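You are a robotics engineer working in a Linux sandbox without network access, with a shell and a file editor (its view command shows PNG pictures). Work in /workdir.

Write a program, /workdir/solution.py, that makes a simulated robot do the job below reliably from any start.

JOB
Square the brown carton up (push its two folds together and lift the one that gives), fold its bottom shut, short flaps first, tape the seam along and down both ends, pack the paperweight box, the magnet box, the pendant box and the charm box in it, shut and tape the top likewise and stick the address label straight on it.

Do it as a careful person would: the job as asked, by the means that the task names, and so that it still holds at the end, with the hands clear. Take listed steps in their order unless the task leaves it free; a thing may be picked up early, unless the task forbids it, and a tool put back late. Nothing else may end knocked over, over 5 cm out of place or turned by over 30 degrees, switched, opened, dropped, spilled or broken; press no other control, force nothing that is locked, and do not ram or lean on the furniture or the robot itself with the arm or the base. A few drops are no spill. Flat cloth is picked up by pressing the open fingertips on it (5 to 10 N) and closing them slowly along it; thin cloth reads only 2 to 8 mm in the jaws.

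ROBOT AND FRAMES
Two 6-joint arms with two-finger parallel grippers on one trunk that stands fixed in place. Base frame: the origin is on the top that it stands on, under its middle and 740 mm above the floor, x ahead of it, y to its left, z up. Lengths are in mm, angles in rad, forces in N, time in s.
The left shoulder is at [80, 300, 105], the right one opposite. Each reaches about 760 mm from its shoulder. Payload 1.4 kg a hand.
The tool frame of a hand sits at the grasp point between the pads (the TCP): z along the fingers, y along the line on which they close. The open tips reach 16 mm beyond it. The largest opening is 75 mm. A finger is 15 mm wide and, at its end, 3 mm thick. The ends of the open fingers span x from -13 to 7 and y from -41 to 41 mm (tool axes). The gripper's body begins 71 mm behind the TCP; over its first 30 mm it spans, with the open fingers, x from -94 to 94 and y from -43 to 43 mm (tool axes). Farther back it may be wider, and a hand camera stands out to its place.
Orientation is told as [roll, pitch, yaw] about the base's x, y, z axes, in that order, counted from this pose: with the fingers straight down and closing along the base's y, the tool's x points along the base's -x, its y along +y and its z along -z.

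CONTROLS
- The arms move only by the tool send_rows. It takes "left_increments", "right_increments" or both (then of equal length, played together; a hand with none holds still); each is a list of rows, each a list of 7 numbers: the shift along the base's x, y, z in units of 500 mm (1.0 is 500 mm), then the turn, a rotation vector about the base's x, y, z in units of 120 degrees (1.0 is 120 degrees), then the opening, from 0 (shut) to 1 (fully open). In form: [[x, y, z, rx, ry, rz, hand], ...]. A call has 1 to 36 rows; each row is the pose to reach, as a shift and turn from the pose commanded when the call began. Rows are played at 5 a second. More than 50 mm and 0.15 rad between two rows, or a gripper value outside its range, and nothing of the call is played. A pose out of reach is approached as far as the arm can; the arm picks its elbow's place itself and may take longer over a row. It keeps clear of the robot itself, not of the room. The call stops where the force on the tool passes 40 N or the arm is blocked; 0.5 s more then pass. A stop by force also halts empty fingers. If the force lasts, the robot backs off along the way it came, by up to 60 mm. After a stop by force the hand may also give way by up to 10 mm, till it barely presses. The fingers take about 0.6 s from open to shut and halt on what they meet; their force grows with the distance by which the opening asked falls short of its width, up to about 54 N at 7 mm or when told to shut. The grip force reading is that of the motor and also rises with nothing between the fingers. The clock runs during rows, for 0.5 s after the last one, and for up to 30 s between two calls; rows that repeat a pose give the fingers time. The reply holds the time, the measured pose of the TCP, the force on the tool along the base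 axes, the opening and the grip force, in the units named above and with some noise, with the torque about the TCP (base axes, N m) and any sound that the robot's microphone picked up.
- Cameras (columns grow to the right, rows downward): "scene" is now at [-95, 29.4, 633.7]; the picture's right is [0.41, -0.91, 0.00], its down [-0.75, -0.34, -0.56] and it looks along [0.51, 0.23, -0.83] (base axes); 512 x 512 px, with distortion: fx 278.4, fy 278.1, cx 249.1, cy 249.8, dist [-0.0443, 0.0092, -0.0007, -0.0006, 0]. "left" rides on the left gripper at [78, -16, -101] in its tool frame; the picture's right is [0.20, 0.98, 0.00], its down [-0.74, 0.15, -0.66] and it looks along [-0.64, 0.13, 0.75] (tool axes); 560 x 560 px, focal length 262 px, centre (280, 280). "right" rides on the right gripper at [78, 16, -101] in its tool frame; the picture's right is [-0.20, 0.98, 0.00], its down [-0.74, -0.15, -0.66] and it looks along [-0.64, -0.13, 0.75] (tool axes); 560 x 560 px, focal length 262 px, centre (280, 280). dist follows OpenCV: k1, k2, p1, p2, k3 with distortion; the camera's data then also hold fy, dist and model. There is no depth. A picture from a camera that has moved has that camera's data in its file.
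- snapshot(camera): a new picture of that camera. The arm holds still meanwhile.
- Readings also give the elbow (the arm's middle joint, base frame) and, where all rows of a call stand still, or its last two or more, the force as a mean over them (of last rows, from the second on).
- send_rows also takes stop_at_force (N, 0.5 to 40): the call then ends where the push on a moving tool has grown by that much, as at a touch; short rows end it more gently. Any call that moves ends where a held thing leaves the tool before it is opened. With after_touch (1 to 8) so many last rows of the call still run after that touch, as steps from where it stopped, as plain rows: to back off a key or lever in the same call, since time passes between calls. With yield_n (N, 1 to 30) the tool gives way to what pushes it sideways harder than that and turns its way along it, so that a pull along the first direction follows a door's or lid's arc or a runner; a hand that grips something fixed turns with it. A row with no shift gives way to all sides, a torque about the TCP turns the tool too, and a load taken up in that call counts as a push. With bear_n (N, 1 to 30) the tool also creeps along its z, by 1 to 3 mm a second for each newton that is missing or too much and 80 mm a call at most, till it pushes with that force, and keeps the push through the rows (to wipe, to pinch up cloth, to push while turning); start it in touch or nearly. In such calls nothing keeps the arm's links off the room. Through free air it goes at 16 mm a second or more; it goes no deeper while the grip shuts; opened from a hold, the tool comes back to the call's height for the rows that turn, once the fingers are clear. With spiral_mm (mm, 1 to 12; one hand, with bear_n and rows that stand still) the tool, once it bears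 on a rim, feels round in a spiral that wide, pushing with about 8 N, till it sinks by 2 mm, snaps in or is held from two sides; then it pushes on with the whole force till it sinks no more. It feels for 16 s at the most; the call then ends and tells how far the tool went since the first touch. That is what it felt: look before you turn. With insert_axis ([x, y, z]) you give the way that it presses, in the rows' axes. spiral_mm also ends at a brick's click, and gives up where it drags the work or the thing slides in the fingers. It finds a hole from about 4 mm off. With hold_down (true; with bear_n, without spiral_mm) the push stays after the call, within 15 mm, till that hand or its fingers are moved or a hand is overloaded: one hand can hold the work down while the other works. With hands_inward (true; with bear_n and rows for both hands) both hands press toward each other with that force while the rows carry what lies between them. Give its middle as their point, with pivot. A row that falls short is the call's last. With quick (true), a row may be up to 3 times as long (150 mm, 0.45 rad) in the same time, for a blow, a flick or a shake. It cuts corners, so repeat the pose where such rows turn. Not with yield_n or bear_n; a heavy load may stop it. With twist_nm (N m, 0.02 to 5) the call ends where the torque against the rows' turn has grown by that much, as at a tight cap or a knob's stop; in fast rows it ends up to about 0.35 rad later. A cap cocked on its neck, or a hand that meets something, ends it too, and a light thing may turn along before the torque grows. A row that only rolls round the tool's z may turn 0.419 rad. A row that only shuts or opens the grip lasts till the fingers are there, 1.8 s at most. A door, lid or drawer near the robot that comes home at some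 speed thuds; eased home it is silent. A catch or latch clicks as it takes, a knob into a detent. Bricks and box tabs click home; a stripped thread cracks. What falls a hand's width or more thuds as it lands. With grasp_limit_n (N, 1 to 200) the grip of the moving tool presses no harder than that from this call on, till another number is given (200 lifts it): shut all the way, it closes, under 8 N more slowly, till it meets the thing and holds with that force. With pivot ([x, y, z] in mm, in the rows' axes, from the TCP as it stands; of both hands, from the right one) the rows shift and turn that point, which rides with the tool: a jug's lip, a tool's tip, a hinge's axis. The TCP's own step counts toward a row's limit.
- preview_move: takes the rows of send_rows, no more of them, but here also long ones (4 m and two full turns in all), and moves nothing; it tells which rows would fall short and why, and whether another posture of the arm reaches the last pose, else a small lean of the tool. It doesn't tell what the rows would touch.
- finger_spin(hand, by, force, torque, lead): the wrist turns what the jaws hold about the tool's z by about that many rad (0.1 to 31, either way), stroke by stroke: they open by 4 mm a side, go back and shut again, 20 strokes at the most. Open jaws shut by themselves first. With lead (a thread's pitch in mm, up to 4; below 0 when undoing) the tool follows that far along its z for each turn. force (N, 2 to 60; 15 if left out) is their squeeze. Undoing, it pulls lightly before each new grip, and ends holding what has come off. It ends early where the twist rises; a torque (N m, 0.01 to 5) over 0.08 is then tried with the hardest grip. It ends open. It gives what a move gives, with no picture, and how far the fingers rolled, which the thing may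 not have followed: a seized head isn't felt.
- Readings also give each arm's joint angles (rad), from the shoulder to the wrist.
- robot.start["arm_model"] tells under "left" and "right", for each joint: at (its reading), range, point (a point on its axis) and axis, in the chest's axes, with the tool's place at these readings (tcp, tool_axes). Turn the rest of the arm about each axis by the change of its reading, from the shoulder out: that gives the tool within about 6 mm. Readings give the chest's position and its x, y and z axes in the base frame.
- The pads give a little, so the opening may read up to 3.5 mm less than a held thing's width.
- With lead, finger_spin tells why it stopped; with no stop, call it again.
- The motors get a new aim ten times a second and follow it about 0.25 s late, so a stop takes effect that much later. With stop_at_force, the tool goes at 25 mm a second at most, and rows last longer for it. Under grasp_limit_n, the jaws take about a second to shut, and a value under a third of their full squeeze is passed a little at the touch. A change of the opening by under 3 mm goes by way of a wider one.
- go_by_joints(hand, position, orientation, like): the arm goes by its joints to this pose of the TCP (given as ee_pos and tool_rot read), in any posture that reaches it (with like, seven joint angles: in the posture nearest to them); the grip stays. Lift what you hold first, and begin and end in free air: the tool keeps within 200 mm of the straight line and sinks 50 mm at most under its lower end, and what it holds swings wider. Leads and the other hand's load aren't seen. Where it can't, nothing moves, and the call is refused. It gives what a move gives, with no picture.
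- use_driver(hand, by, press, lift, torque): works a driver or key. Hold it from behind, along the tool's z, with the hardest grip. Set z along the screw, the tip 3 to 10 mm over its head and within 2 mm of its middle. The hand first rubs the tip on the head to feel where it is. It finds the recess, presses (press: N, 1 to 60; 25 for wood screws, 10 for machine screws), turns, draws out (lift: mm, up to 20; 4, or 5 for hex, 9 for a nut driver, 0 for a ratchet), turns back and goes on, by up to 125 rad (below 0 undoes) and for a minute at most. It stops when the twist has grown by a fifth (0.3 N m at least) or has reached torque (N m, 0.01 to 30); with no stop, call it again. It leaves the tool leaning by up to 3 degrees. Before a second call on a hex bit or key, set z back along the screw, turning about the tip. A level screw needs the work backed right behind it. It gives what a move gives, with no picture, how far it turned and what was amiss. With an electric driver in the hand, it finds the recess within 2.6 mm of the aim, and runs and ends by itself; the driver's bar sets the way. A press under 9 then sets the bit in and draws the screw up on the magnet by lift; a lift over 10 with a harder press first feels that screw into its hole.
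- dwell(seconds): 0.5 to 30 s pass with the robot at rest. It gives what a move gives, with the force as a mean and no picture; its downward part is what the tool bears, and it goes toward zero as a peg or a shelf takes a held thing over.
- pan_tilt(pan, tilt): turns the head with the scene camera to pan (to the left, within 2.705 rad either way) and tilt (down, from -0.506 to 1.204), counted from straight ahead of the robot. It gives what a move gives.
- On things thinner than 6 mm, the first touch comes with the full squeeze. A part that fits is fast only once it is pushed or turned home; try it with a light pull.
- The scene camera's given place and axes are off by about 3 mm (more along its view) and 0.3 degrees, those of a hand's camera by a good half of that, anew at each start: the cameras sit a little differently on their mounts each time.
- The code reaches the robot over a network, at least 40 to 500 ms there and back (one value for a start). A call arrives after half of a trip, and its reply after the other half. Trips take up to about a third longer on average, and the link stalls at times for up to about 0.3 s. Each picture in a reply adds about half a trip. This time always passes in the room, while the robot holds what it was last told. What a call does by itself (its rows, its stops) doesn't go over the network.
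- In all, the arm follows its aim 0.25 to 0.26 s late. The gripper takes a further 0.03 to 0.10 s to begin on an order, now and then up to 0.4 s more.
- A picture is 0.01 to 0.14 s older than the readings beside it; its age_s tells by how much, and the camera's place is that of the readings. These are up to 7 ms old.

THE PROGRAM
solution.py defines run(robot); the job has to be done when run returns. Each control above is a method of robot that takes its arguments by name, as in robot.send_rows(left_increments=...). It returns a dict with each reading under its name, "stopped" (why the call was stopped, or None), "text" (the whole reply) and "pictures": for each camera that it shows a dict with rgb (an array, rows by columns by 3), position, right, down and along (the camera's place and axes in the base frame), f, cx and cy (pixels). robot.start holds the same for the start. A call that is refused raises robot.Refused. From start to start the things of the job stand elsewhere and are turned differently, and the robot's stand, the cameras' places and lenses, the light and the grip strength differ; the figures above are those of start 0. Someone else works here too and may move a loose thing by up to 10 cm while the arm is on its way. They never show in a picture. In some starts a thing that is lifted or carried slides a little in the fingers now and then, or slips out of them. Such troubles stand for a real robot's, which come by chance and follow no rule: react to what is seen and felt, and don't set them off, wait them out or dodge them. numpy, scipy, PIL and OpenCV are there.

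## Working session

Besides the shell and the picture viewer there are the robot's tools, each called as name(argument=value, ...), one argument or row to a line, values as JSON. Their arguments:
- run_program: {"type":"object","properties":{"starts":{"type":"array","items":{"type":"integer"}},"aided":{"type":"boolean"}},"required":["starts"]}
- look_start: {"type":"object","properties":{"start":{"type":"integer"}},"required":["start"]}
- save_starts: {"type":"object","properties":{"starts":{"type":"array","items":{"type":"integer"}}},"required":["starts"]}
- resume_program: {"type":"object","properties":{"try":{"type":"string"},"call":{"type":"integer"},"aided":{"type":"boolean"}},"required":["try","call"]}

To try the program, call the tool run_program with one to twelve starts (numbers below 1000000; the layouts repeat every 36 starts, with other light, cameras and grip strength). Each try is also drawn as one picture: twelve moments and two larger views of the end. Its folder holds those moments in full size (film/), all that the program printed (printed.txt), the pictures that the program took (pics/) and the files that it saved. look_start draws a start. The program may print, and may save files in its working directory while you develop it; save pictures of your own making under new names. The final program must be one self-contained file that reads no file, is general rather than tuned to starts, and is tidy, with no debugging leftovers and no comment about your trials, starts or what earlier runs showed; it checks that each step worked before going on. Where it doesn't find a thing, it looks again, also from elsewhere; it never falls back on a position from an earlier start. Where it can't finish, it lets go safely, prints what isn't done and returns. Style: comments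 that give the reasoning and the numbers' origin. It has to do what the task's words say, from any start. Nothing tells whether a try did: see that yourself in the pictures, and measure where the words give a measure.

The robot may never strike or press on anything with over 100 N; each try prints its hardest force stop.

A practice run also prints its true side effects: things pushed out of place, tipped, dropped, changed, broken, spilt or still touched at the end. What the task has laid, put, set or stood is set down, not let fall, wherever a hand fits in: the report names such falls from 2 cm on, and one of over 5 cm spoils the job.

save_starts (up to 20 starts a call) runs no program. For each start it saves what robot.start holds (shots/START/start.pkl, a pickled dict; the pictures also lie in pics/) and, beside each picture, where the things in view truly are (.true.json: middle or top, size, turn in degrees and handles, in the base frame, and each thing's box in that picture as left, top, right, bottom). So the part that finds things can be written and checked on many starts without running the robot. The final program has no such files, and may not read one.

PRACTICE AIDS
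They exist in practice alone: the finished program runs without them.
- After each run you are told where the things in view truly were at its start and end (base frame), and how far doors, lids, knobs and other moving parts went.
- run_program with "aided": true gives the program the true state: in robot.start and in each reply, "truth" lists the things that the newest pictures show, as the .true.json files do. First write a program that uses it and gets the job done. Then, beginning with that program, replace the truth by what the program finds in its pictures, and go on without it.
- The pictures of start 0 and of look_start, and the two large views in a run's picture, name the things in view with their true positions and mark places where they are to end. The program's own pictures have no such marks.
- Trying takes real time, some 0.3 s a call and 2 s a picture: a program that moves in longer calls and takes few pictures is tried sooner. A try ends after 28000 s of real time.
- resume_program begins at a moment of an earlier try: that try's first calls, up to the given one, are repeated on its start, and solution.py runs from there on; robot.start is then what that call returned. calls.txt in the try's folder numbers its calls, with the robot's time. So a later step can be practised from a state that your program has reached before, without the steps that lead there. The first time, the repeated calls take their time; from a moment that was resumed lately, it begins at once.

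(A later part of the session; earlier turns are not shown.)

View /workdir/pics/m0.png

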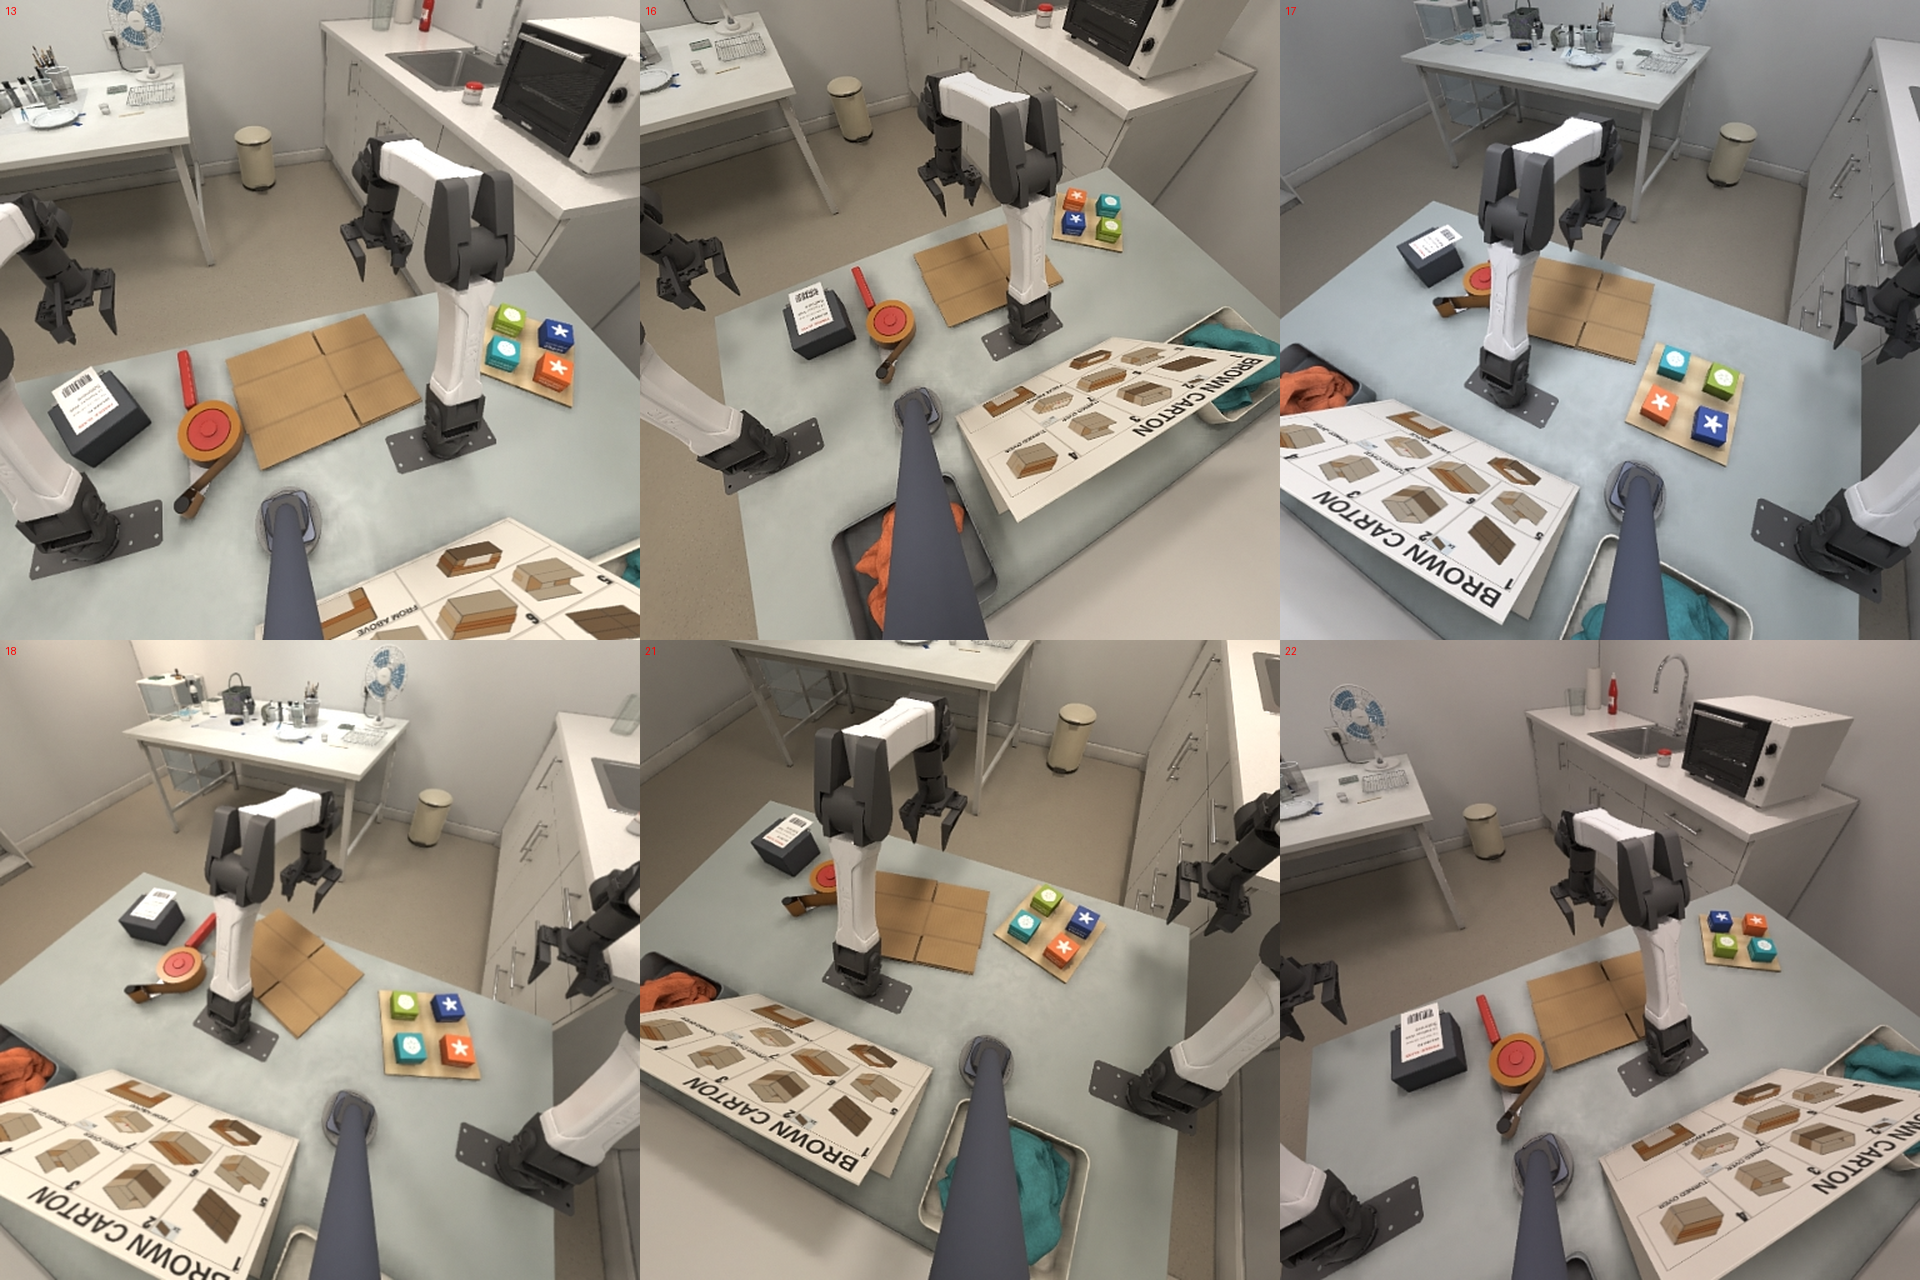

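View /workdir/pics/m1.png

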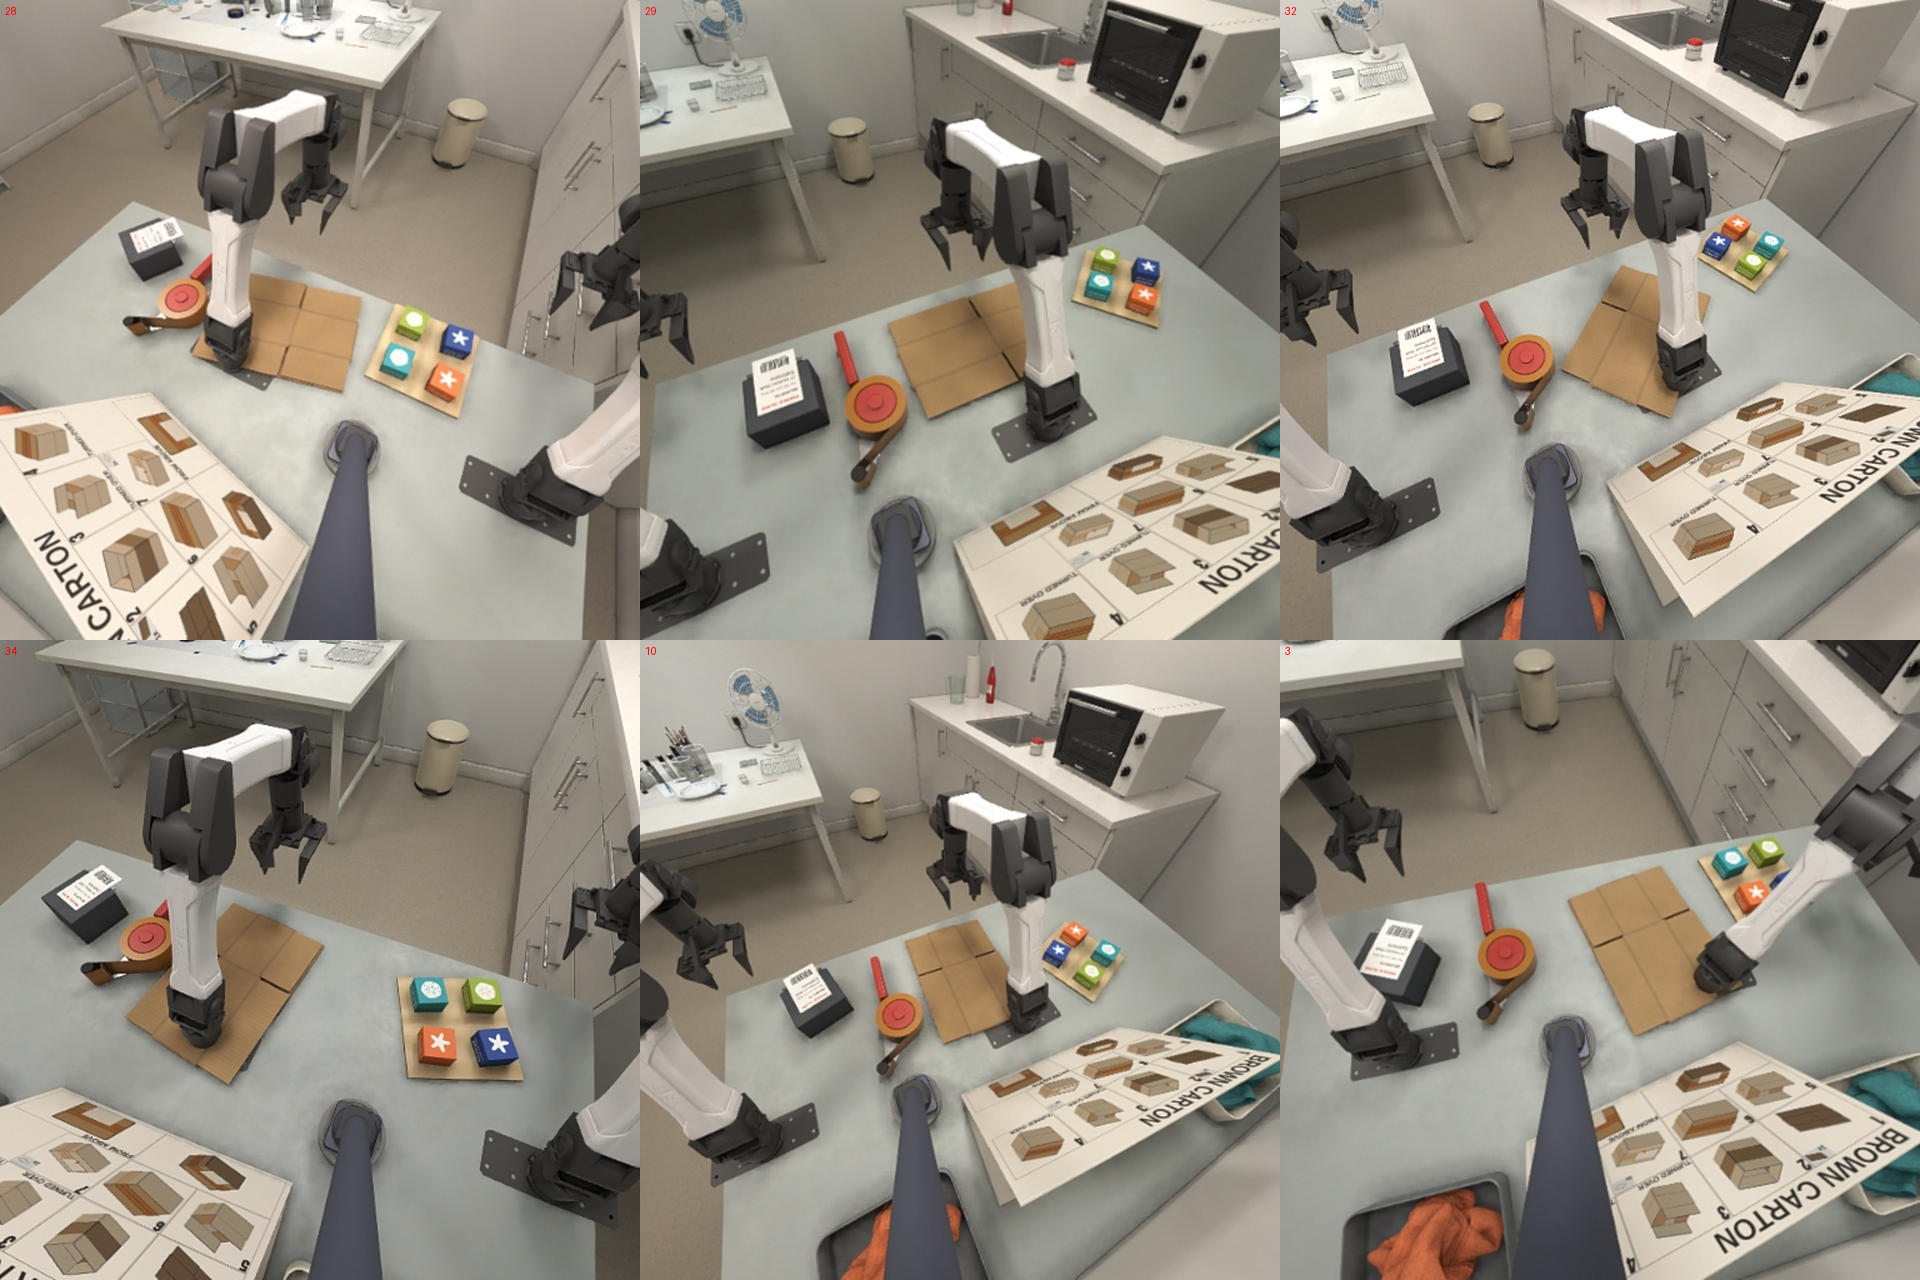

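```bash
mkdir -p /workdir/dev && cd /workdir && cat > dev/kin.py <<'E'
import numpy as np
from scipy.spatial.transform import Rotation as Rot
R0=np.diag([-1.,1.,-1.])
def rpy2R(r): return Rot.from_euler('xyz',r).as_matrix()@R0
def R2rpy(R): return Rot.from_matrix(R@R0.T).as_euler('xyz')
def rx(a): return Rot.from_rotvec([a,0,0]).as_matrix()
def ry(a): return Rot.from_rotvec([0,a,0]).as_matrix()
def rz(a): return Rot.from_rotvec([0,0,a]).as_matrix()
def unit(v): v=np.asarray(v,float); return v/np.linalg.norm(v)
def frame(z,x):
    z=unit(z); x=unit(np.asarray(x,float)-z*np.dot(x,z)); return np.column_stack([x,np.cross(z,x),z])
BASE={'left':np.array([60.,300.,105.]),'right':np.array([60.,-300.,105.])}
LO=np.array([-2.583,-1.536,0.035,-1.536,-1.536,-2.059]); HI=np.array([2.583,2.059,3.054,1.536,1.536,2.059])
L1,L2,BEND=264.,252.2,0.2402
def fk(hand,q):
    """q: yaw(+left), shoulder, elbow, wrist pitch, wrist yaw, roll"""
    A=rz(q[0]); s=BASE[hand]+A@[20,0,0]
    e=s+A@ry(q[1])@[0,0,L1]; w=e+A@ry(q[1]+q[2]-BEND)@[0,0,L2]
    H=A@ry(q[1]+q[2]+q[3]); W=w+H@[0,0,74.]
    R=H@rx(q[4])@rz(q[5])
    return W+R@[44.,0,166.2],R,(s,e,w,W)
def ik(hand,p,R):
    W=np.asarray(p)-R@[44.,0,166.2]; d=W-BASE[hand]
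    q0=np.arctan2(d[1],d[0]); M=rz(-q0)@R
    pitch=np.arctan2(M[0,2],M[2,2])%(2*np.pi)
    if pitch>1.75*np.pi: pitch-=2*np.pi
    q4=np.arcsin(np.clip(-M[1,2],-1,1)); q5=np.arctan2(M[1,0],M[1,1])
    r=np.hypot(d[0],d[1])-20-74*np.sin(pitch); h=d[2]-74*np.cos(pitch)
    D=np.hypot(r,h); c=(D*D-L1*L1-L2*L2)/(2*L1*L2)
    b=np.arccos(np.clip(c,-1,1))
    q1=np.arctan2(r,h)-np.arctan2(L2*np.sin(b),L1+L2*np.cos(b))
    q=np.array([q0,q1,b+BEND,pitch-q1-b-BEND,q4,q5])
    m=min(np.min(q-LO),np.min(HI-q),(L1+L2-D)/100)
    return q,m
def readq(hand,j):
    s=-1 if hand=='left' else 1
    return np.array([s*j[0],j[1],j[3],j[4],s*(j[5]-np.pi/2),-s*j[6]*-1])
if __name__=='__main__':
    import pickle
    for i in (0,1,3,13):
      s=pickle.load(open(f'/workdir/shots/{i}/start.pkl','rb'))
      for h in BASE:
        p=np.array(s[h+'_ee_pos']);R=rpy2R(s[h+'_tool_rot'])
        print(h,np.round(ik(h,p,R)[0],3),s[h+'_joint angles'],p,np.round(fk(h,ik(h,p,R)[0])[0],1))
E
python3 dev/kin.py
```

```text
left [-0.008  0.442  1.336  1.377  0.009 -0.01 ] [0.009, 0.442, 0.0, 1.337, 1.375, 1.562, 0.01] [397.7 295.2 112.2] [397.7 295.2 112.2]
right [ 0.008  0.458  1.292  1.425 -0.007  0.01 ] [0.009, 0.459, 0.0, 1.29, 1.426, 1.564, 0.01] [ 396.5 -295.7  118.7] [ 396.5 -295.7  118.7]
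left [-0.01   0.441  1.338  1.376  0.007 -0.012] [0.01, 0.442, 0.0, 1.339, 1.375, 1.564, 0.01] [397.5 294.9 112. ] [397.5 294.9 112. ]
right [ 0.008  0.46   1.287  1.429 -0.007  0.011] [0.007, 0.461, 0.0, 1.286, 1.429, 1.564, 0.012] [ 396.6 -295.6  119.1] [ 396.6 -295.6  119.1]
left [-0.008  0.439  1.364  1.349  0.007 -0.011] [0.009, 0.442, 0.0, 1.361, 1.351, 1.564, 0.01] [398.  295.5 106.3] [398.  295.5 106.3]
right [-1.084  0.382  1.404  1.348  0.015 -1.078] [-1.086, 0.38, 0.0, 1.405, 1.347, 1.585, -1.079] [ 187.9 -630.   116.7] [ 187.9 -630.   116.7]
left [-0.009  0.44   1.337  1.398  0.009 -0.011] [0.009, 0.44, 0.0, 1.337, 1.398, 1.562, 0.01] [392.5 295.1 114. ] [392.5 295.1 114. ]
right [ 0.008  0.459  1.288  1.43  -0.005  0.012] [0.007, 0.459, 0.0, 1.288, 1.431, 1.566, 0.01] [ 396.2 -296.   119.4] [ 396.2 -296.   119.4]
```

```bash
cd /workdir && cat dev/kin.py | sed '/^if __name__/,$d' > solution.py && cat >> solution.py <<'E'
import os,sys,json,time
CAM={'left':(np.array([78.,-16,-101]),np.array([-.64,.13,.75])),'right':(np.array([78.,16,-101]),np.array([-.64,-.13,.75]))}
def look_pose(hand,eye,target):
    best=None
    v=unit(np.array(target,float)-eye); a=unit(CAM[hand][1])
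    Rb=Rot.align_vectors([v],[a])[0].as_matrix()
    for t in np.arange(0,6.28,0.1):
        R=Rot.from_rotvec(v*t).as_matrix()@Rb; p=np.array(eye)-R@CAM[hand][0]
        q,m=ik(hand,p,R)
        m=min(m,.3,(p[2]-100)/100)-0.05*abs(q[5])
        if best is None or m>best[0]: best=(m,p,R)
    return best
def run(robot):
    print(os.getcwd(),sys.version,[m for m in dir(robot) if not m.startswith('_')])
    print(json.dumps(robot.start.get('truth'))[:1500])
    def look(hand,eye,target):
        m,p,R=look_pose(hand,np.array(eye,float),target)
        print('look',hand,eye,m,p)
        try:
            r=robot.go_by_joints(hand=hand,position=list(p),orientation=list(R2rpy(R)))
            print(r['text'],r.keys())
        except robot.Refused as e: print('refused',e)
        r=robot.snapshot(camera=hand)
        print(r.keys())
    r=robot.send_rows(left_increments=[[0,0,.05,0,0,0,1],[0,0,.1,0,0,0,1]],right_increments=[[0,0,.05,0,0,0,1],[0,0,.1,0,0,0,1]])
    print(r['text'],r.keys(),r['pictures'].keys())
    look('left',[260,300,330],[220,290,0])
    look('left',[130,520,260],[150,523,0])
    look('left',[90,500,200],[70,530,30])
    look('left',[200,600,200],[70,530,30])
    look('left',[250,650,260],[300,682,75])
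    look('left',[330,560,200],[300,682,60])
    look('left',[150,450,400],[-200,300,100])
    r=robot.pan_tilt(pan=1.9,tilt=1.1); print(r['text'])
    robot.snapshot(camera='scene')
    r=robot.pan_tilt(pan=0.9,tilt=1.1)
    robot.snapshot(camera='scene')
E
```

```text
(no output)
```

run_program(
  starts=[0],
  aided=true,
)

```text
start 0: the program ran to its end; ended at 17 s after 19 calls; force stops 1, the hardest at 40 N; side effects: none; picture: runs/003_start0/film.png
truly, at the start (base frame, mm): paperweight box middle [282.0, -10.0, 28.0], turned -160.0 degrees; brown carton inside top [254.0, 231.0, 74.0], turned 99.0 degrees; magnet box middle [186.0, -39.0, 28.0], turned -168.0 degrees; pendant box middle [310.0, -106.0, 28.0], turned -165.0 degrees; charm box middle [214.0, -135.0, 28.0], turned -157.0 degrees; address label middle [318.0, 682.0, 75.0], turned 81.0 degrees; brown carton front bottom flap middle [295.0, 237.0, 2.0], turned to 0.0 degrees (shut 90.0, open 0.0); brown carton left bottom flap middle [296.0, 207.0, 8.0], turned to 0.0 degrees (shut 90.0, open 0.0); brown carton back bottom flap middle [274.0, 375.0, 11.0], turned to 0.0 degrees (shut 90.0, open 0.0); brown carton left wall middle [214.0, 194.0, 8.0], turned to 2.0 degrees (shut 90.0, open 0.0); brown carton back wall middle [189.0, 362.0, 11.0], turned to 178.0 degrees (shut 90.0, open 0.0); goods board middle [248.0, -72.0, 4.0], turned -163.0 degrees; brown carton left top flap middle [133.0, 182.0, 8.0], turned to 0.0 degrees (shut 90.0, open 0.0); brown carton front top flap middle [124.0, 211.0, 2.0], turned to 0.0 degrees (shut 90.0, open 0.0); brown carton back top flap middle [103.0, 349.0, 11.0], turned to 0.0 degrees (shut 90.0, open 0.0); red tape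 gun middle [175.0, 523.0, 29.0], turned 176.0 degrees
truly, at the end (base frame, mm): paperweight box middle [282.0, -10.0, 28.0], turned -160.0 degrees; brown carton inside top [237.0, 170.0, 74.0], turned 94.0 degrees; magnet box middle [186.0, -39.0, 28.0], turned -168.0 degrees; pendant box middle [310.0, -106.0, 28.0], turned -165.0 degrees; charm box middle [214.0, -135.0, 28.0], turned -157.0 degrees; address label middle [318.0, 682.0, 75.0], turned 81.0 degrees; label feeder middle [292.0, 686.0, 38.0], turned 81.0 degrees; red tape gun middle [262.0, 458.0, 29.0], turned 155.0 degrees; goods board middle [248.0, -72.0, 4.0], turned -163.0 degrees; brown carton back bottom flap middle [268.0, 313.0, 10.0], turned to 0.3 degrees (shut 90.0, open 0.0); brown carton back wall middle [182.0, 306.0, 11.0], turned to 178.0 degrees (shut 90.0, open 0.0); brown carton back top flap middle [96.0, 300.0, 11.0], turned to 0.0 degrees (shut 90.0, open 0.0)
truly, parts that move: brown carton front bottom flap turns from 90 (shut) to 0 (open) degrees: 0 at the start, 0 to 0 on the way, 0 at the end; brown carton left bottom flap turns from 90 (shut) to 0 (open) degrees: 0 at the start, 0 to 0 on the way, 0 at the end; brown carton back bottom flap turns from 90 (shut) to 0 (open) degrees: 0 at the start, 0 to 0.3 on the way, 0.3 at the end; brown carton left wall turns from 90 (shut) to 0 (open) degrees: 2 at the start, 2 to 2 on the way, 2 at the end; brown carton back wall turns from 90 (shut) to 0 (open) degrees: 178 at the start, 178 to 178 on the way, 178 at the end; brown carton left top flap turns from 90 (shut) to 0 (open) degrees: 0 at the start, 0 to 0 on the way, 0 at the end; brown carton front top flap turns from 90 (shut) to 0 (open) degrees: 0 at the start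, 0 to 0.1 on the way, 0.1 at the end; brown carton back top flap turns from 90 (shut) to 0 (open) degrees: 0 at the start, 0 to 0 on the way, 0 at the end
'text', 'taken', 'truth', 'pictures'])
look left [330, 560, 200] 0.03725448665106076 [304.95788715 646.04090942 107.74570747]
time: 11.7
left_ee_pos: [301.0, 643.9, 105.4]
left_tool_rot: [-0.47, 0.497, 2.128]
left_ft_force: [-1.1, -4.0, -0.4]
left_torque: [0.07, 0.04, -0.03]
left_gripper_width: 75.1
left_finger_force: 0.0
left_joint angles: [-1.279, 0.56, 0.0, 1.412, 1.098, 0.904, 0.997]
left_elbow: [106.8, 452.8, 326.9]
right_ee_pos: [396.9, -294.3, 146.2]
right_tool_rot: [0.007, 0.021, 0.0]
right_ft_force: [-2.4, -1.2, -1.5]
right_torque: [-0.01, 0.0, 0.02]
right_gripper_width: 75.0
right_finger_force: 0.1
right_joint angles: [0.01, 0.461, 0.0, 1.175, 1.527, 1.562, 0.01]
right_elbow: [194.8, -299.6, 342.9]
chest position: [0.2, 0.1, 105.2]
chest axes: [[1.0, -0.0001, 0.0], [0.0001, 1.0, 0.0], [0.0, 0.0, 1.0]]
head pan, tilt: [0.424, 0.972]
stops so far: 1, the hardest at 40 N
stopped (left hand): the force on the tool passed its limit at 40 N (the readings are from after the stop); the commanded pose is now the measured one dict_keys(['stopped', 'text', 'time', 'left_ee_pos', 'left_tool_rot', 'left_ft_force', 'left_torque', 'left_gripper_width', 'left_finger_force', 'left_joint angles', 'left_elbow', 'right_ee_pos', 'right_tool_rot', 'right_ft_force', 'right_torque', 'right_gripper_width', 'right_finger_force', 'right_joint angles', 'right_elbow', 'chest position', 'chest axes', 'head pan, tilt', 'stops so far', 'stopped (left hand)', 'truth', 'pictures'])
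dict_keys(['stopped', 'text', 'taken', 'truth', 'pictures'])
look left [150, 450, 400] -0.7642371087917385 [ 59.94243473 413.40752551 315.78820898]
refused it found no way there; nothing moved
dict_keys(['stopped', 'text', 'taken', 'truth', 'pictures'])
time: 14.7
left_ee_pos: [300.5, 644.0, 105.5]
left_tool_rot: [-0.47, 0.497, 2.129]
left_ft_force: [-0.8, -0.1, 0.9]
left_torque: [0.01, 0.05, 0.02]
left_gripper_width: 75.1
left_finger_force: 0.1
left_joint angles: [-1.281, 0.559, 0.0, 1.412, 1.096, 0.904, 0.995]
left_elbow: [106.8, 452.8, 326.9]
right_ee_pos: [396.7, -295.2, 146.2]
right_tool_rot: [0.007, 0.021, -0.002]
right_ft_force: [-1.8, -0.6, -0.6]
right_torque: [-0.02, 0.01, -0.03]
right_gripper_width: 75.0
right_finger_force: 0.1
right_joint angles: [0.009, 0.461, 0.0, 1.175, 1.527, 1.562, 0.01]
right_elbow: [198.5, -301.2, 341.1]
chest position: [0.2, 0.1, 105.2]
chest axes: [[1.0, 0.0, 0.0], [0.0, 1.0, 0.0], [0.0, 0.0, 1.0]]
head pan, tilt: [1.901, 1.098]
stops so far: 1, the hardest at 40 N
```

```bash
cd /workdir; ls -R runs/003_start0 | head -60; head -c 2600 runs/003_start0/printed.txt; cat runs/003_start0/calls.txt | cut -c1-200; grep -n -E "^look|stopped \(|refused" runs/003_start0/printed.txt | cut -c1-200
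```

```text
runs/003_start0:
calls.txt
film
film.png
pics
printed.txt
solution.py

runs/003_start0/film:
00_0s.png
01_0s.png
02_6s.png
03_6s.png
04_12s.png
05_12s.png
06_15s.png
07_15s.png
08_17s.png
09_17s.png
10_17s.png
11_17s.png

runs/003_start0/pics:
000_left.json
000_left.png
000_right.json
000_right.png
000_scene.json
000_scene.png
003_left.json
003_left.png
005_left.json
005_left.png
008_left.json
008_left.png
010_left.json
010_left.png
012_left.json
012_left.png
015_left.json
015_left.png
017_left.json
017_left.png
019_scene.json
019_scene.png
021_scene.json
021_scene.png
/workdir/runs/003_start0 3.13.15 (main, Aug  5 2026, 12:25:43) [GCC 15.3.0] ['Refused', 'start']
[{"name": "paperweight box", "centre": [282.0, -10.0, 28.0], "size": [54.0, 54.0, 40.0], "yaw": -160.0, "tilt": 0, "foot_top_z": [8.0, 48.0]}, {"name": "brown carton inside", "top": [254.0, 231.0, 74.0], "size": [188.0, 128.0], "yaw": 99.0}, {"name": "magnet box", "centre": [186.0, -39.0, 28.0], "size": [54.0, 54.0, 40.0], "yaw": -168.0, "tilt": 0, "foot_top_z": [8.0, 48.0]}, {"name": "pendant box", "centre": [310.0, -106.0, 28.0], "size": [54.0, 54.0, 40.0], "yaw": -165.0, "tilt": 0, "foot_top_z": [8.0, 48.0]}, {"name": "charm box", "centre": [214.0, -135.0, 28.0], "size": [54.0, 54.0, 40.0], "yaw": -157.0, "tilt": 0, "foot_top_z": [8.0, 48.0]}, {"name": "address label", "centre": [318.0, 682.0, 75.0], "size": [76.0, 114.0, 0.0], "yaw": 81.0, "tilt": 0, "foot_top_z": [75.0, 76.0]}, {"name": "brown carton front bottom flap", "centre": [295.0, 237.0, 2.0], "handles": [[327.0, 209.0, 2.0]], "moves": "turns", "axis": [0.15, -0.99, 0.0], "pivot": [260.0, 232.0, 2.0], "now": 0.0, "shut_open": [90.0, 0.0]}, {"name": "brown carton left bottom flap", "centre": [296.0, 207.0, 8.0], "handles": [[319.0, 233.0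, 9.0]], "moves": "turns", "axis": [-0.15, 0.99, 0.03], "pivot": [260.0, 201.0, 8.0], "now": 0.0, "shut_open": [90.0, 0.0]}, {"name": "brown carton back bottom flap", "centre": [274.0, 375.0, 11.0], "handles": [[296.0, 411.0, 11.0]], "moves": "turns", "axis": [-0.15, 0.99, 0.0], "pivot": [239.0, 370.0, 11.0], "now": 0.0, "shut_open": [90.0, 0.0]}, {"name": "brown carton left wall", 
time: 1.1
left_ee_pos: [396.8, 295.0, 151.4]
left_tool_rot: [-0.009, 0.002, 0.002]
left_ft_force: [-5.2, -0.6, -2.0]
left_torque: [0.0, 0.0, 0.02]
left_gripper_width: 75.1
left_finger_force: 0.2
left_joint angles: [0.009, 0.445, 0.0, 1.173, 1.525, 1.562, 0.01]
left_elbow: [194.2, 300.8, 342.4]
left hand out of reach, approached as far as the arm can: row 2 (row 2: joint 4 at its end (1 is at the shoulder); short by 12.0 mm and 0.0 rad)
right_ee_pos: [396.2, -295.4, 146.0]
right_tool_rot: [0.007, 0.022, -0.002]
right_ft_force: [-3.3, 0.3, -0.7]
right_torque: [0.0, -0.03, 0.0]
right_gripper_width: 75.0
right_finger_force: 0.1
right_joint angles: [0.009, 0.461, 0.0, 1.176, 1.527, 1.562, 0.01]
right_elbow: [197.0, -301.1, 344.4]
right hand out of reach, approached as far as the arm can: row 2 (row 2: joint 4 at its end (1 is at the shoulder); short by 24.0 mm and 0.0 rad)
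left joints allow a turn about the tool's z of: [2.094, -2.094]
right joints allow a turn about the tool's z of: [2.094, 1 1.1 s send_rows
2 2.7 s go_by_joints
3 2.9 s snapshot
4 4.7 s go_by_joints
5 4.8 s snapshot
6 6.2 s go_by_joints
7 6.4 s snapshot
8 8.0 s go_by_joints
9 8.2 s snapshot
10 10.2 s go_by_joints
11 10.4 s snapshot
12 11.7 s go_by_joints
13 11.9 s snapshot
14 12.4 s snapshot
15 14.7 s pan_tilt
16 14.8 s snapshot
17 16.8 s pan_tilt
18 17.0 s snapshot
27:look left [260, 300, 330] 0.020094257058700687 [250.14277352 293.34769634 201.9391475 ]
49:look left [130, 520, 260] 0.24658204508467393 [146.10704905 521.71459626 132.4122924 ]
71:look left [90, 500, 200] -0.26816078791260933 [ 75.53336437 516.00725003  73.2108664 ]
93:look left [200, 600, 200] -0.05347163656929977 [122.28338314 565.20792566 103.61203899]
115:look left [250, 650, 260] 0.24279749351952298 [288.76002908 668.78412443 138.81494805]
137:look left [330, 560, 200] 0.03725448665106076 [304.95788715 646.04090942 107.74570747]
159:stopped (left hand): the force on the tool passed its limit at 40 N (the readings are from after the stop); the commanded pose is now the measured one dict_keys(['stopped', 'text', 'time', 'left_e
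161:look left [150, 450, 400] -0.7642371087917385 [ 59.94243473 413.40752551 315.78820898]
162:refused it found no way there; nothing moved
```

View /workdir/runs/003_start0/film.png

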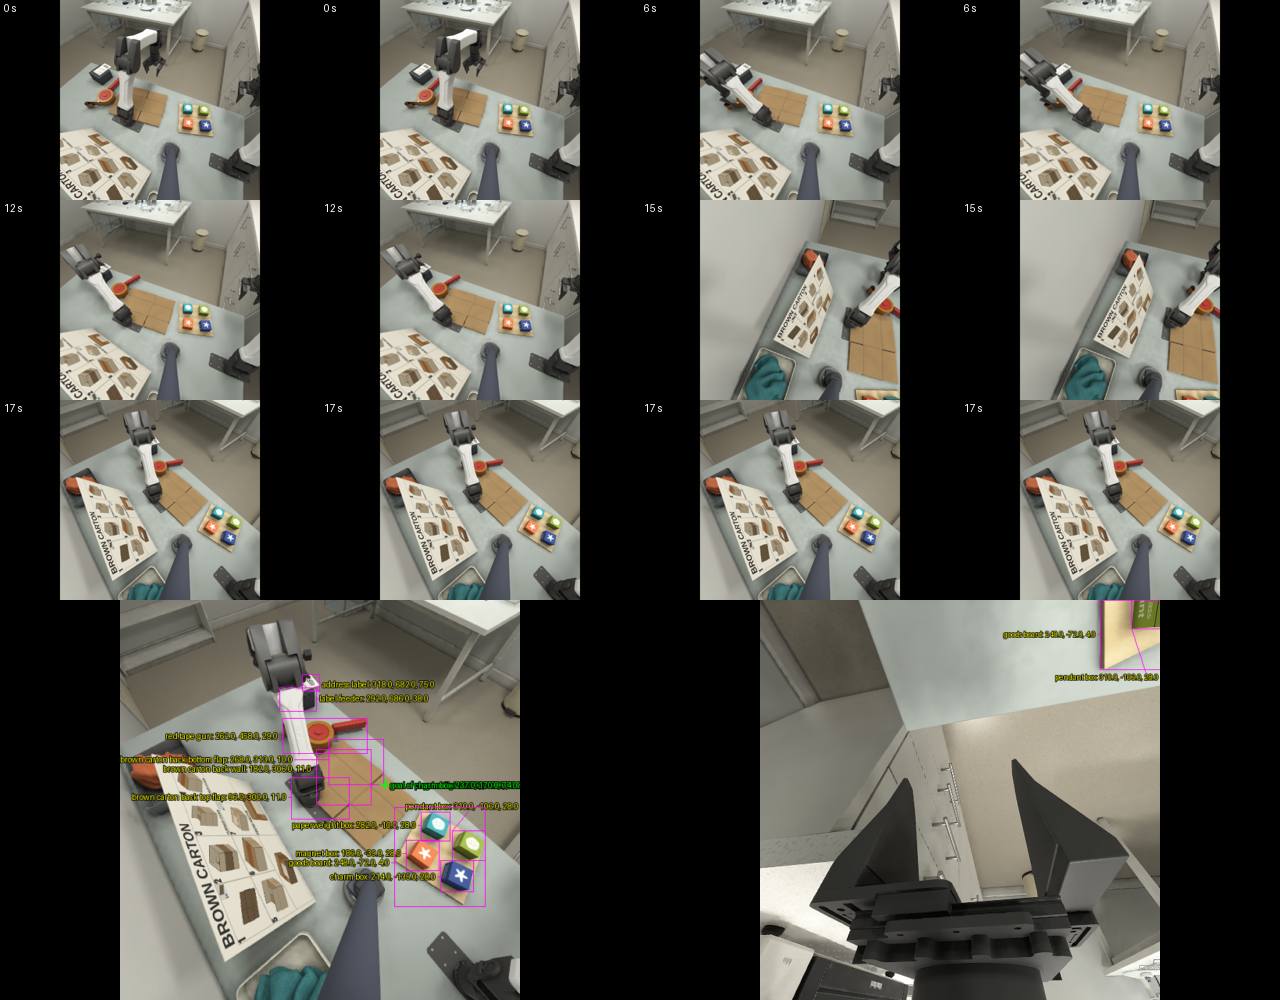

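```bash
cd /workdir; cat > dev/mont.py <<'E'
import sys
from PIL import Image, ImageDraw
def mont(files,out='/workdir/pics/m.png',cols=3,size=560,crop=None):
    n=len(files); cols=min(cols,n); rows=(n+cols-1)//cols
    ims=[Image.open(f).convert('RGB') for f in files]
    if crop: ims=[a.crop(crop) for a in ims]
    h=int(size*ims[0].height/ims[0].width)
    im=Image.new('RGB',(size*cols,h*rows))
    for j,(f,a) in enumerate(zip(files,ims)):
        a=a.resize((size,h),Image.LANCZOS); ImageDraw.Draw(a).text((4,4),'/'.join(f.split('/')[-3:]),fill=(255,0,0))
        im.paste(a,(size*(j%cols),h*(j//cols)))
    im.save(out)
if __name__=='__main__':
    a=sys.argv[1:]; kw={}
    while a and '=' in a[0]:
        k,v=a.pop(0).split('='); kw[k]=v if k=='out' else eval(v)
    mont(a,**kw)
E
python3 dev/mont.py size=660 runs/003_start0/pics/{003,005,008,010,012,015}_left.png
```

```text
(no output)
```

View /workdir/pics/m.png

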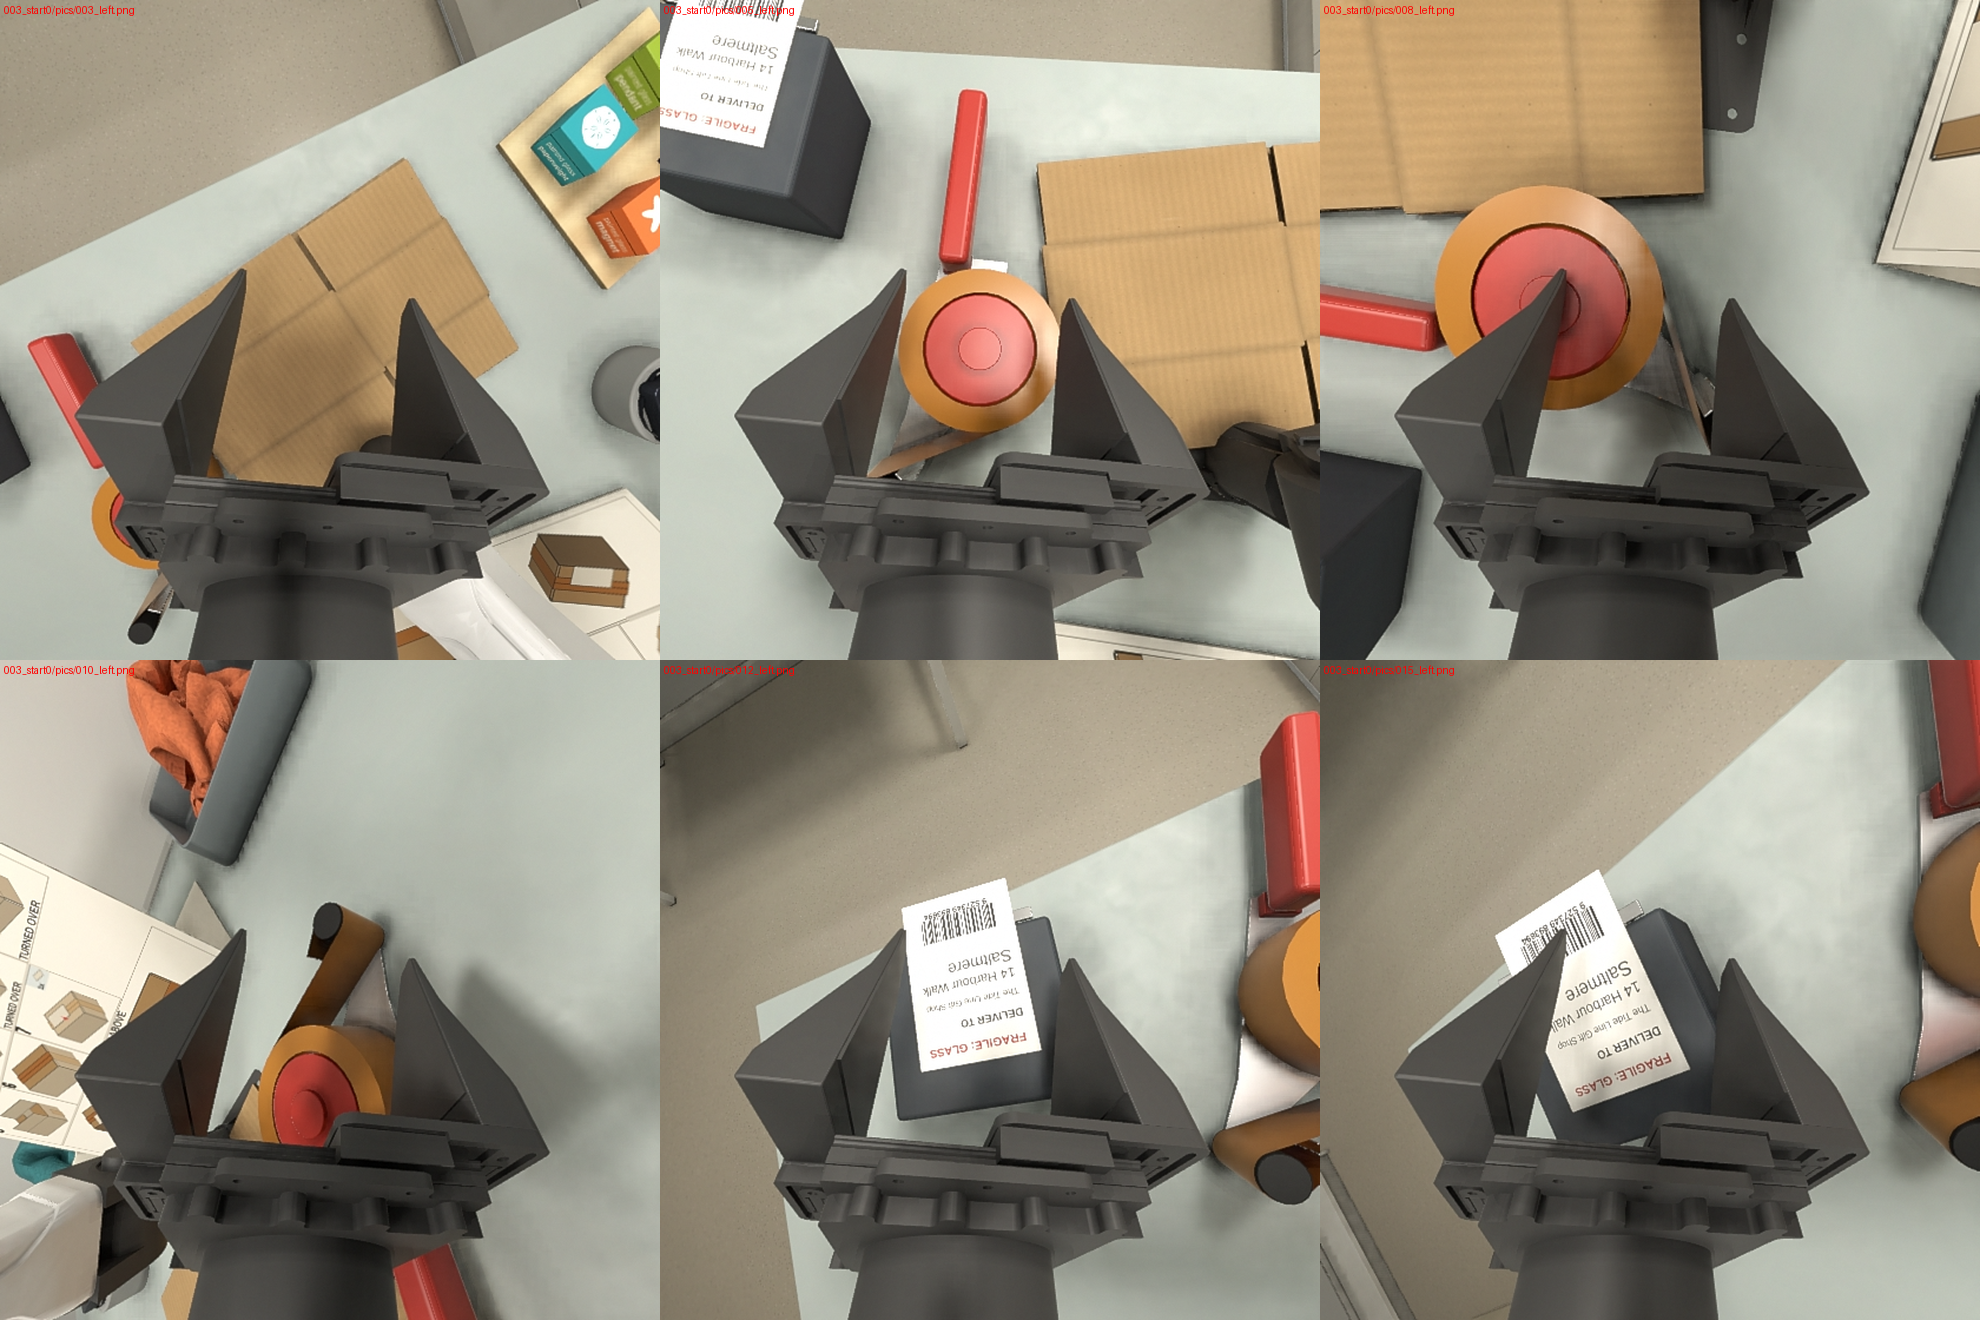

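```bash
cd /workdir; python3 - <<'E'
from PIL import Image
a=Image.open('shots/2/pics/000_scene.png').crop((0,270,260,470)).rotate(200,Image.BICUBIC,expand=True)
a=a.resize((a.width*4,a.height*4),Image.LANCZOS); a.save('pics/m.png')
E
cat dev/kin.py | sed '/^if __name__/,$d' > solution.py && cat >> solution.py <<'E'
import os,sys,json,time
CAM={'left':(np.array([78.,-16,-101]),np.array([-.64,.13,.75]),np.array([-.74,.15,-.66])),'right':(np.array([78.,16,-101]),np.array([-.64,-.13,.75]),np.array([-.74,-.15,-.66]))}
def look_pose(hand,eye,target,up=0.45):
    best=None
    v=unit(np.array(target,float)-eye); a=unit(CAM[hand][1]-up*CAM[hand][2])
    Rb=Rot.align_vectors([v],[a])[0].as_matrix()
    for t in np.arange(0,6.28,0.1):
        R=Rot.from_rotvec(v*t).as_matrix()@Rb; p=np.array(eye)-R@CAM[hand][0]
        q,m=ik(hand,p,R)
        low=min((p+R@c)[2] for c in ([0,40,16],[0,-40,16],[-94,43,-71],[-94,-43,-71]))
        m=min(m,.3,(low-70)/100)-0.02*abs(q[5])
        if best is None or m>best[0]: best=(m,p,R)
    return best
def run(robot):
    def look(hand,eye,target):
        m,p,R=look_pose(hand,np.array(eye,float),target)
        print('look',hand,eye,round(m,2),p.round())
        if m<0: return
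        try:
            r=robot.go_by_joints(hand=hand,position=list(p),orientation=list(R2rpy(R)))
            print(r['stopped'])
        except robot.Refused as e: print('refused',e)
        r=robot.snapshot(camera=hand)
    r=robot.go_by_joints(hand='left',position=[400,200,250],orientation=[0,-.8,0])
    r=robot.go_by_joints(hand='right',position=[400,-200,250],orientation=[0,-.8,0])
    look('right',[130,-50,230],[100,110,30])
    look('right',[100,20,220],[90,110,30])
    look('right',[200,0,220],[90,110,30])
    look('right',[150,100,230],[130,110,30])
    r=robot.go_by_joints(hand='right',position=[400,-200,250],orientation=[0,-.8,0])
    look('left',[100,190,240],[90,110,30])
    look('left',[90,130,230],[90,110,30])
    look('left',[200,200,230],[90,110,30])
    r=robot.go_by_joints(hand='left',position=[400,200,250],orientation=[0,-.8,0])
    r=robot.pan_tilt(pan=-2.2,tilt=1.1)
    robot.snapshot(camera='scene')
E
```

```text
(no output)
```

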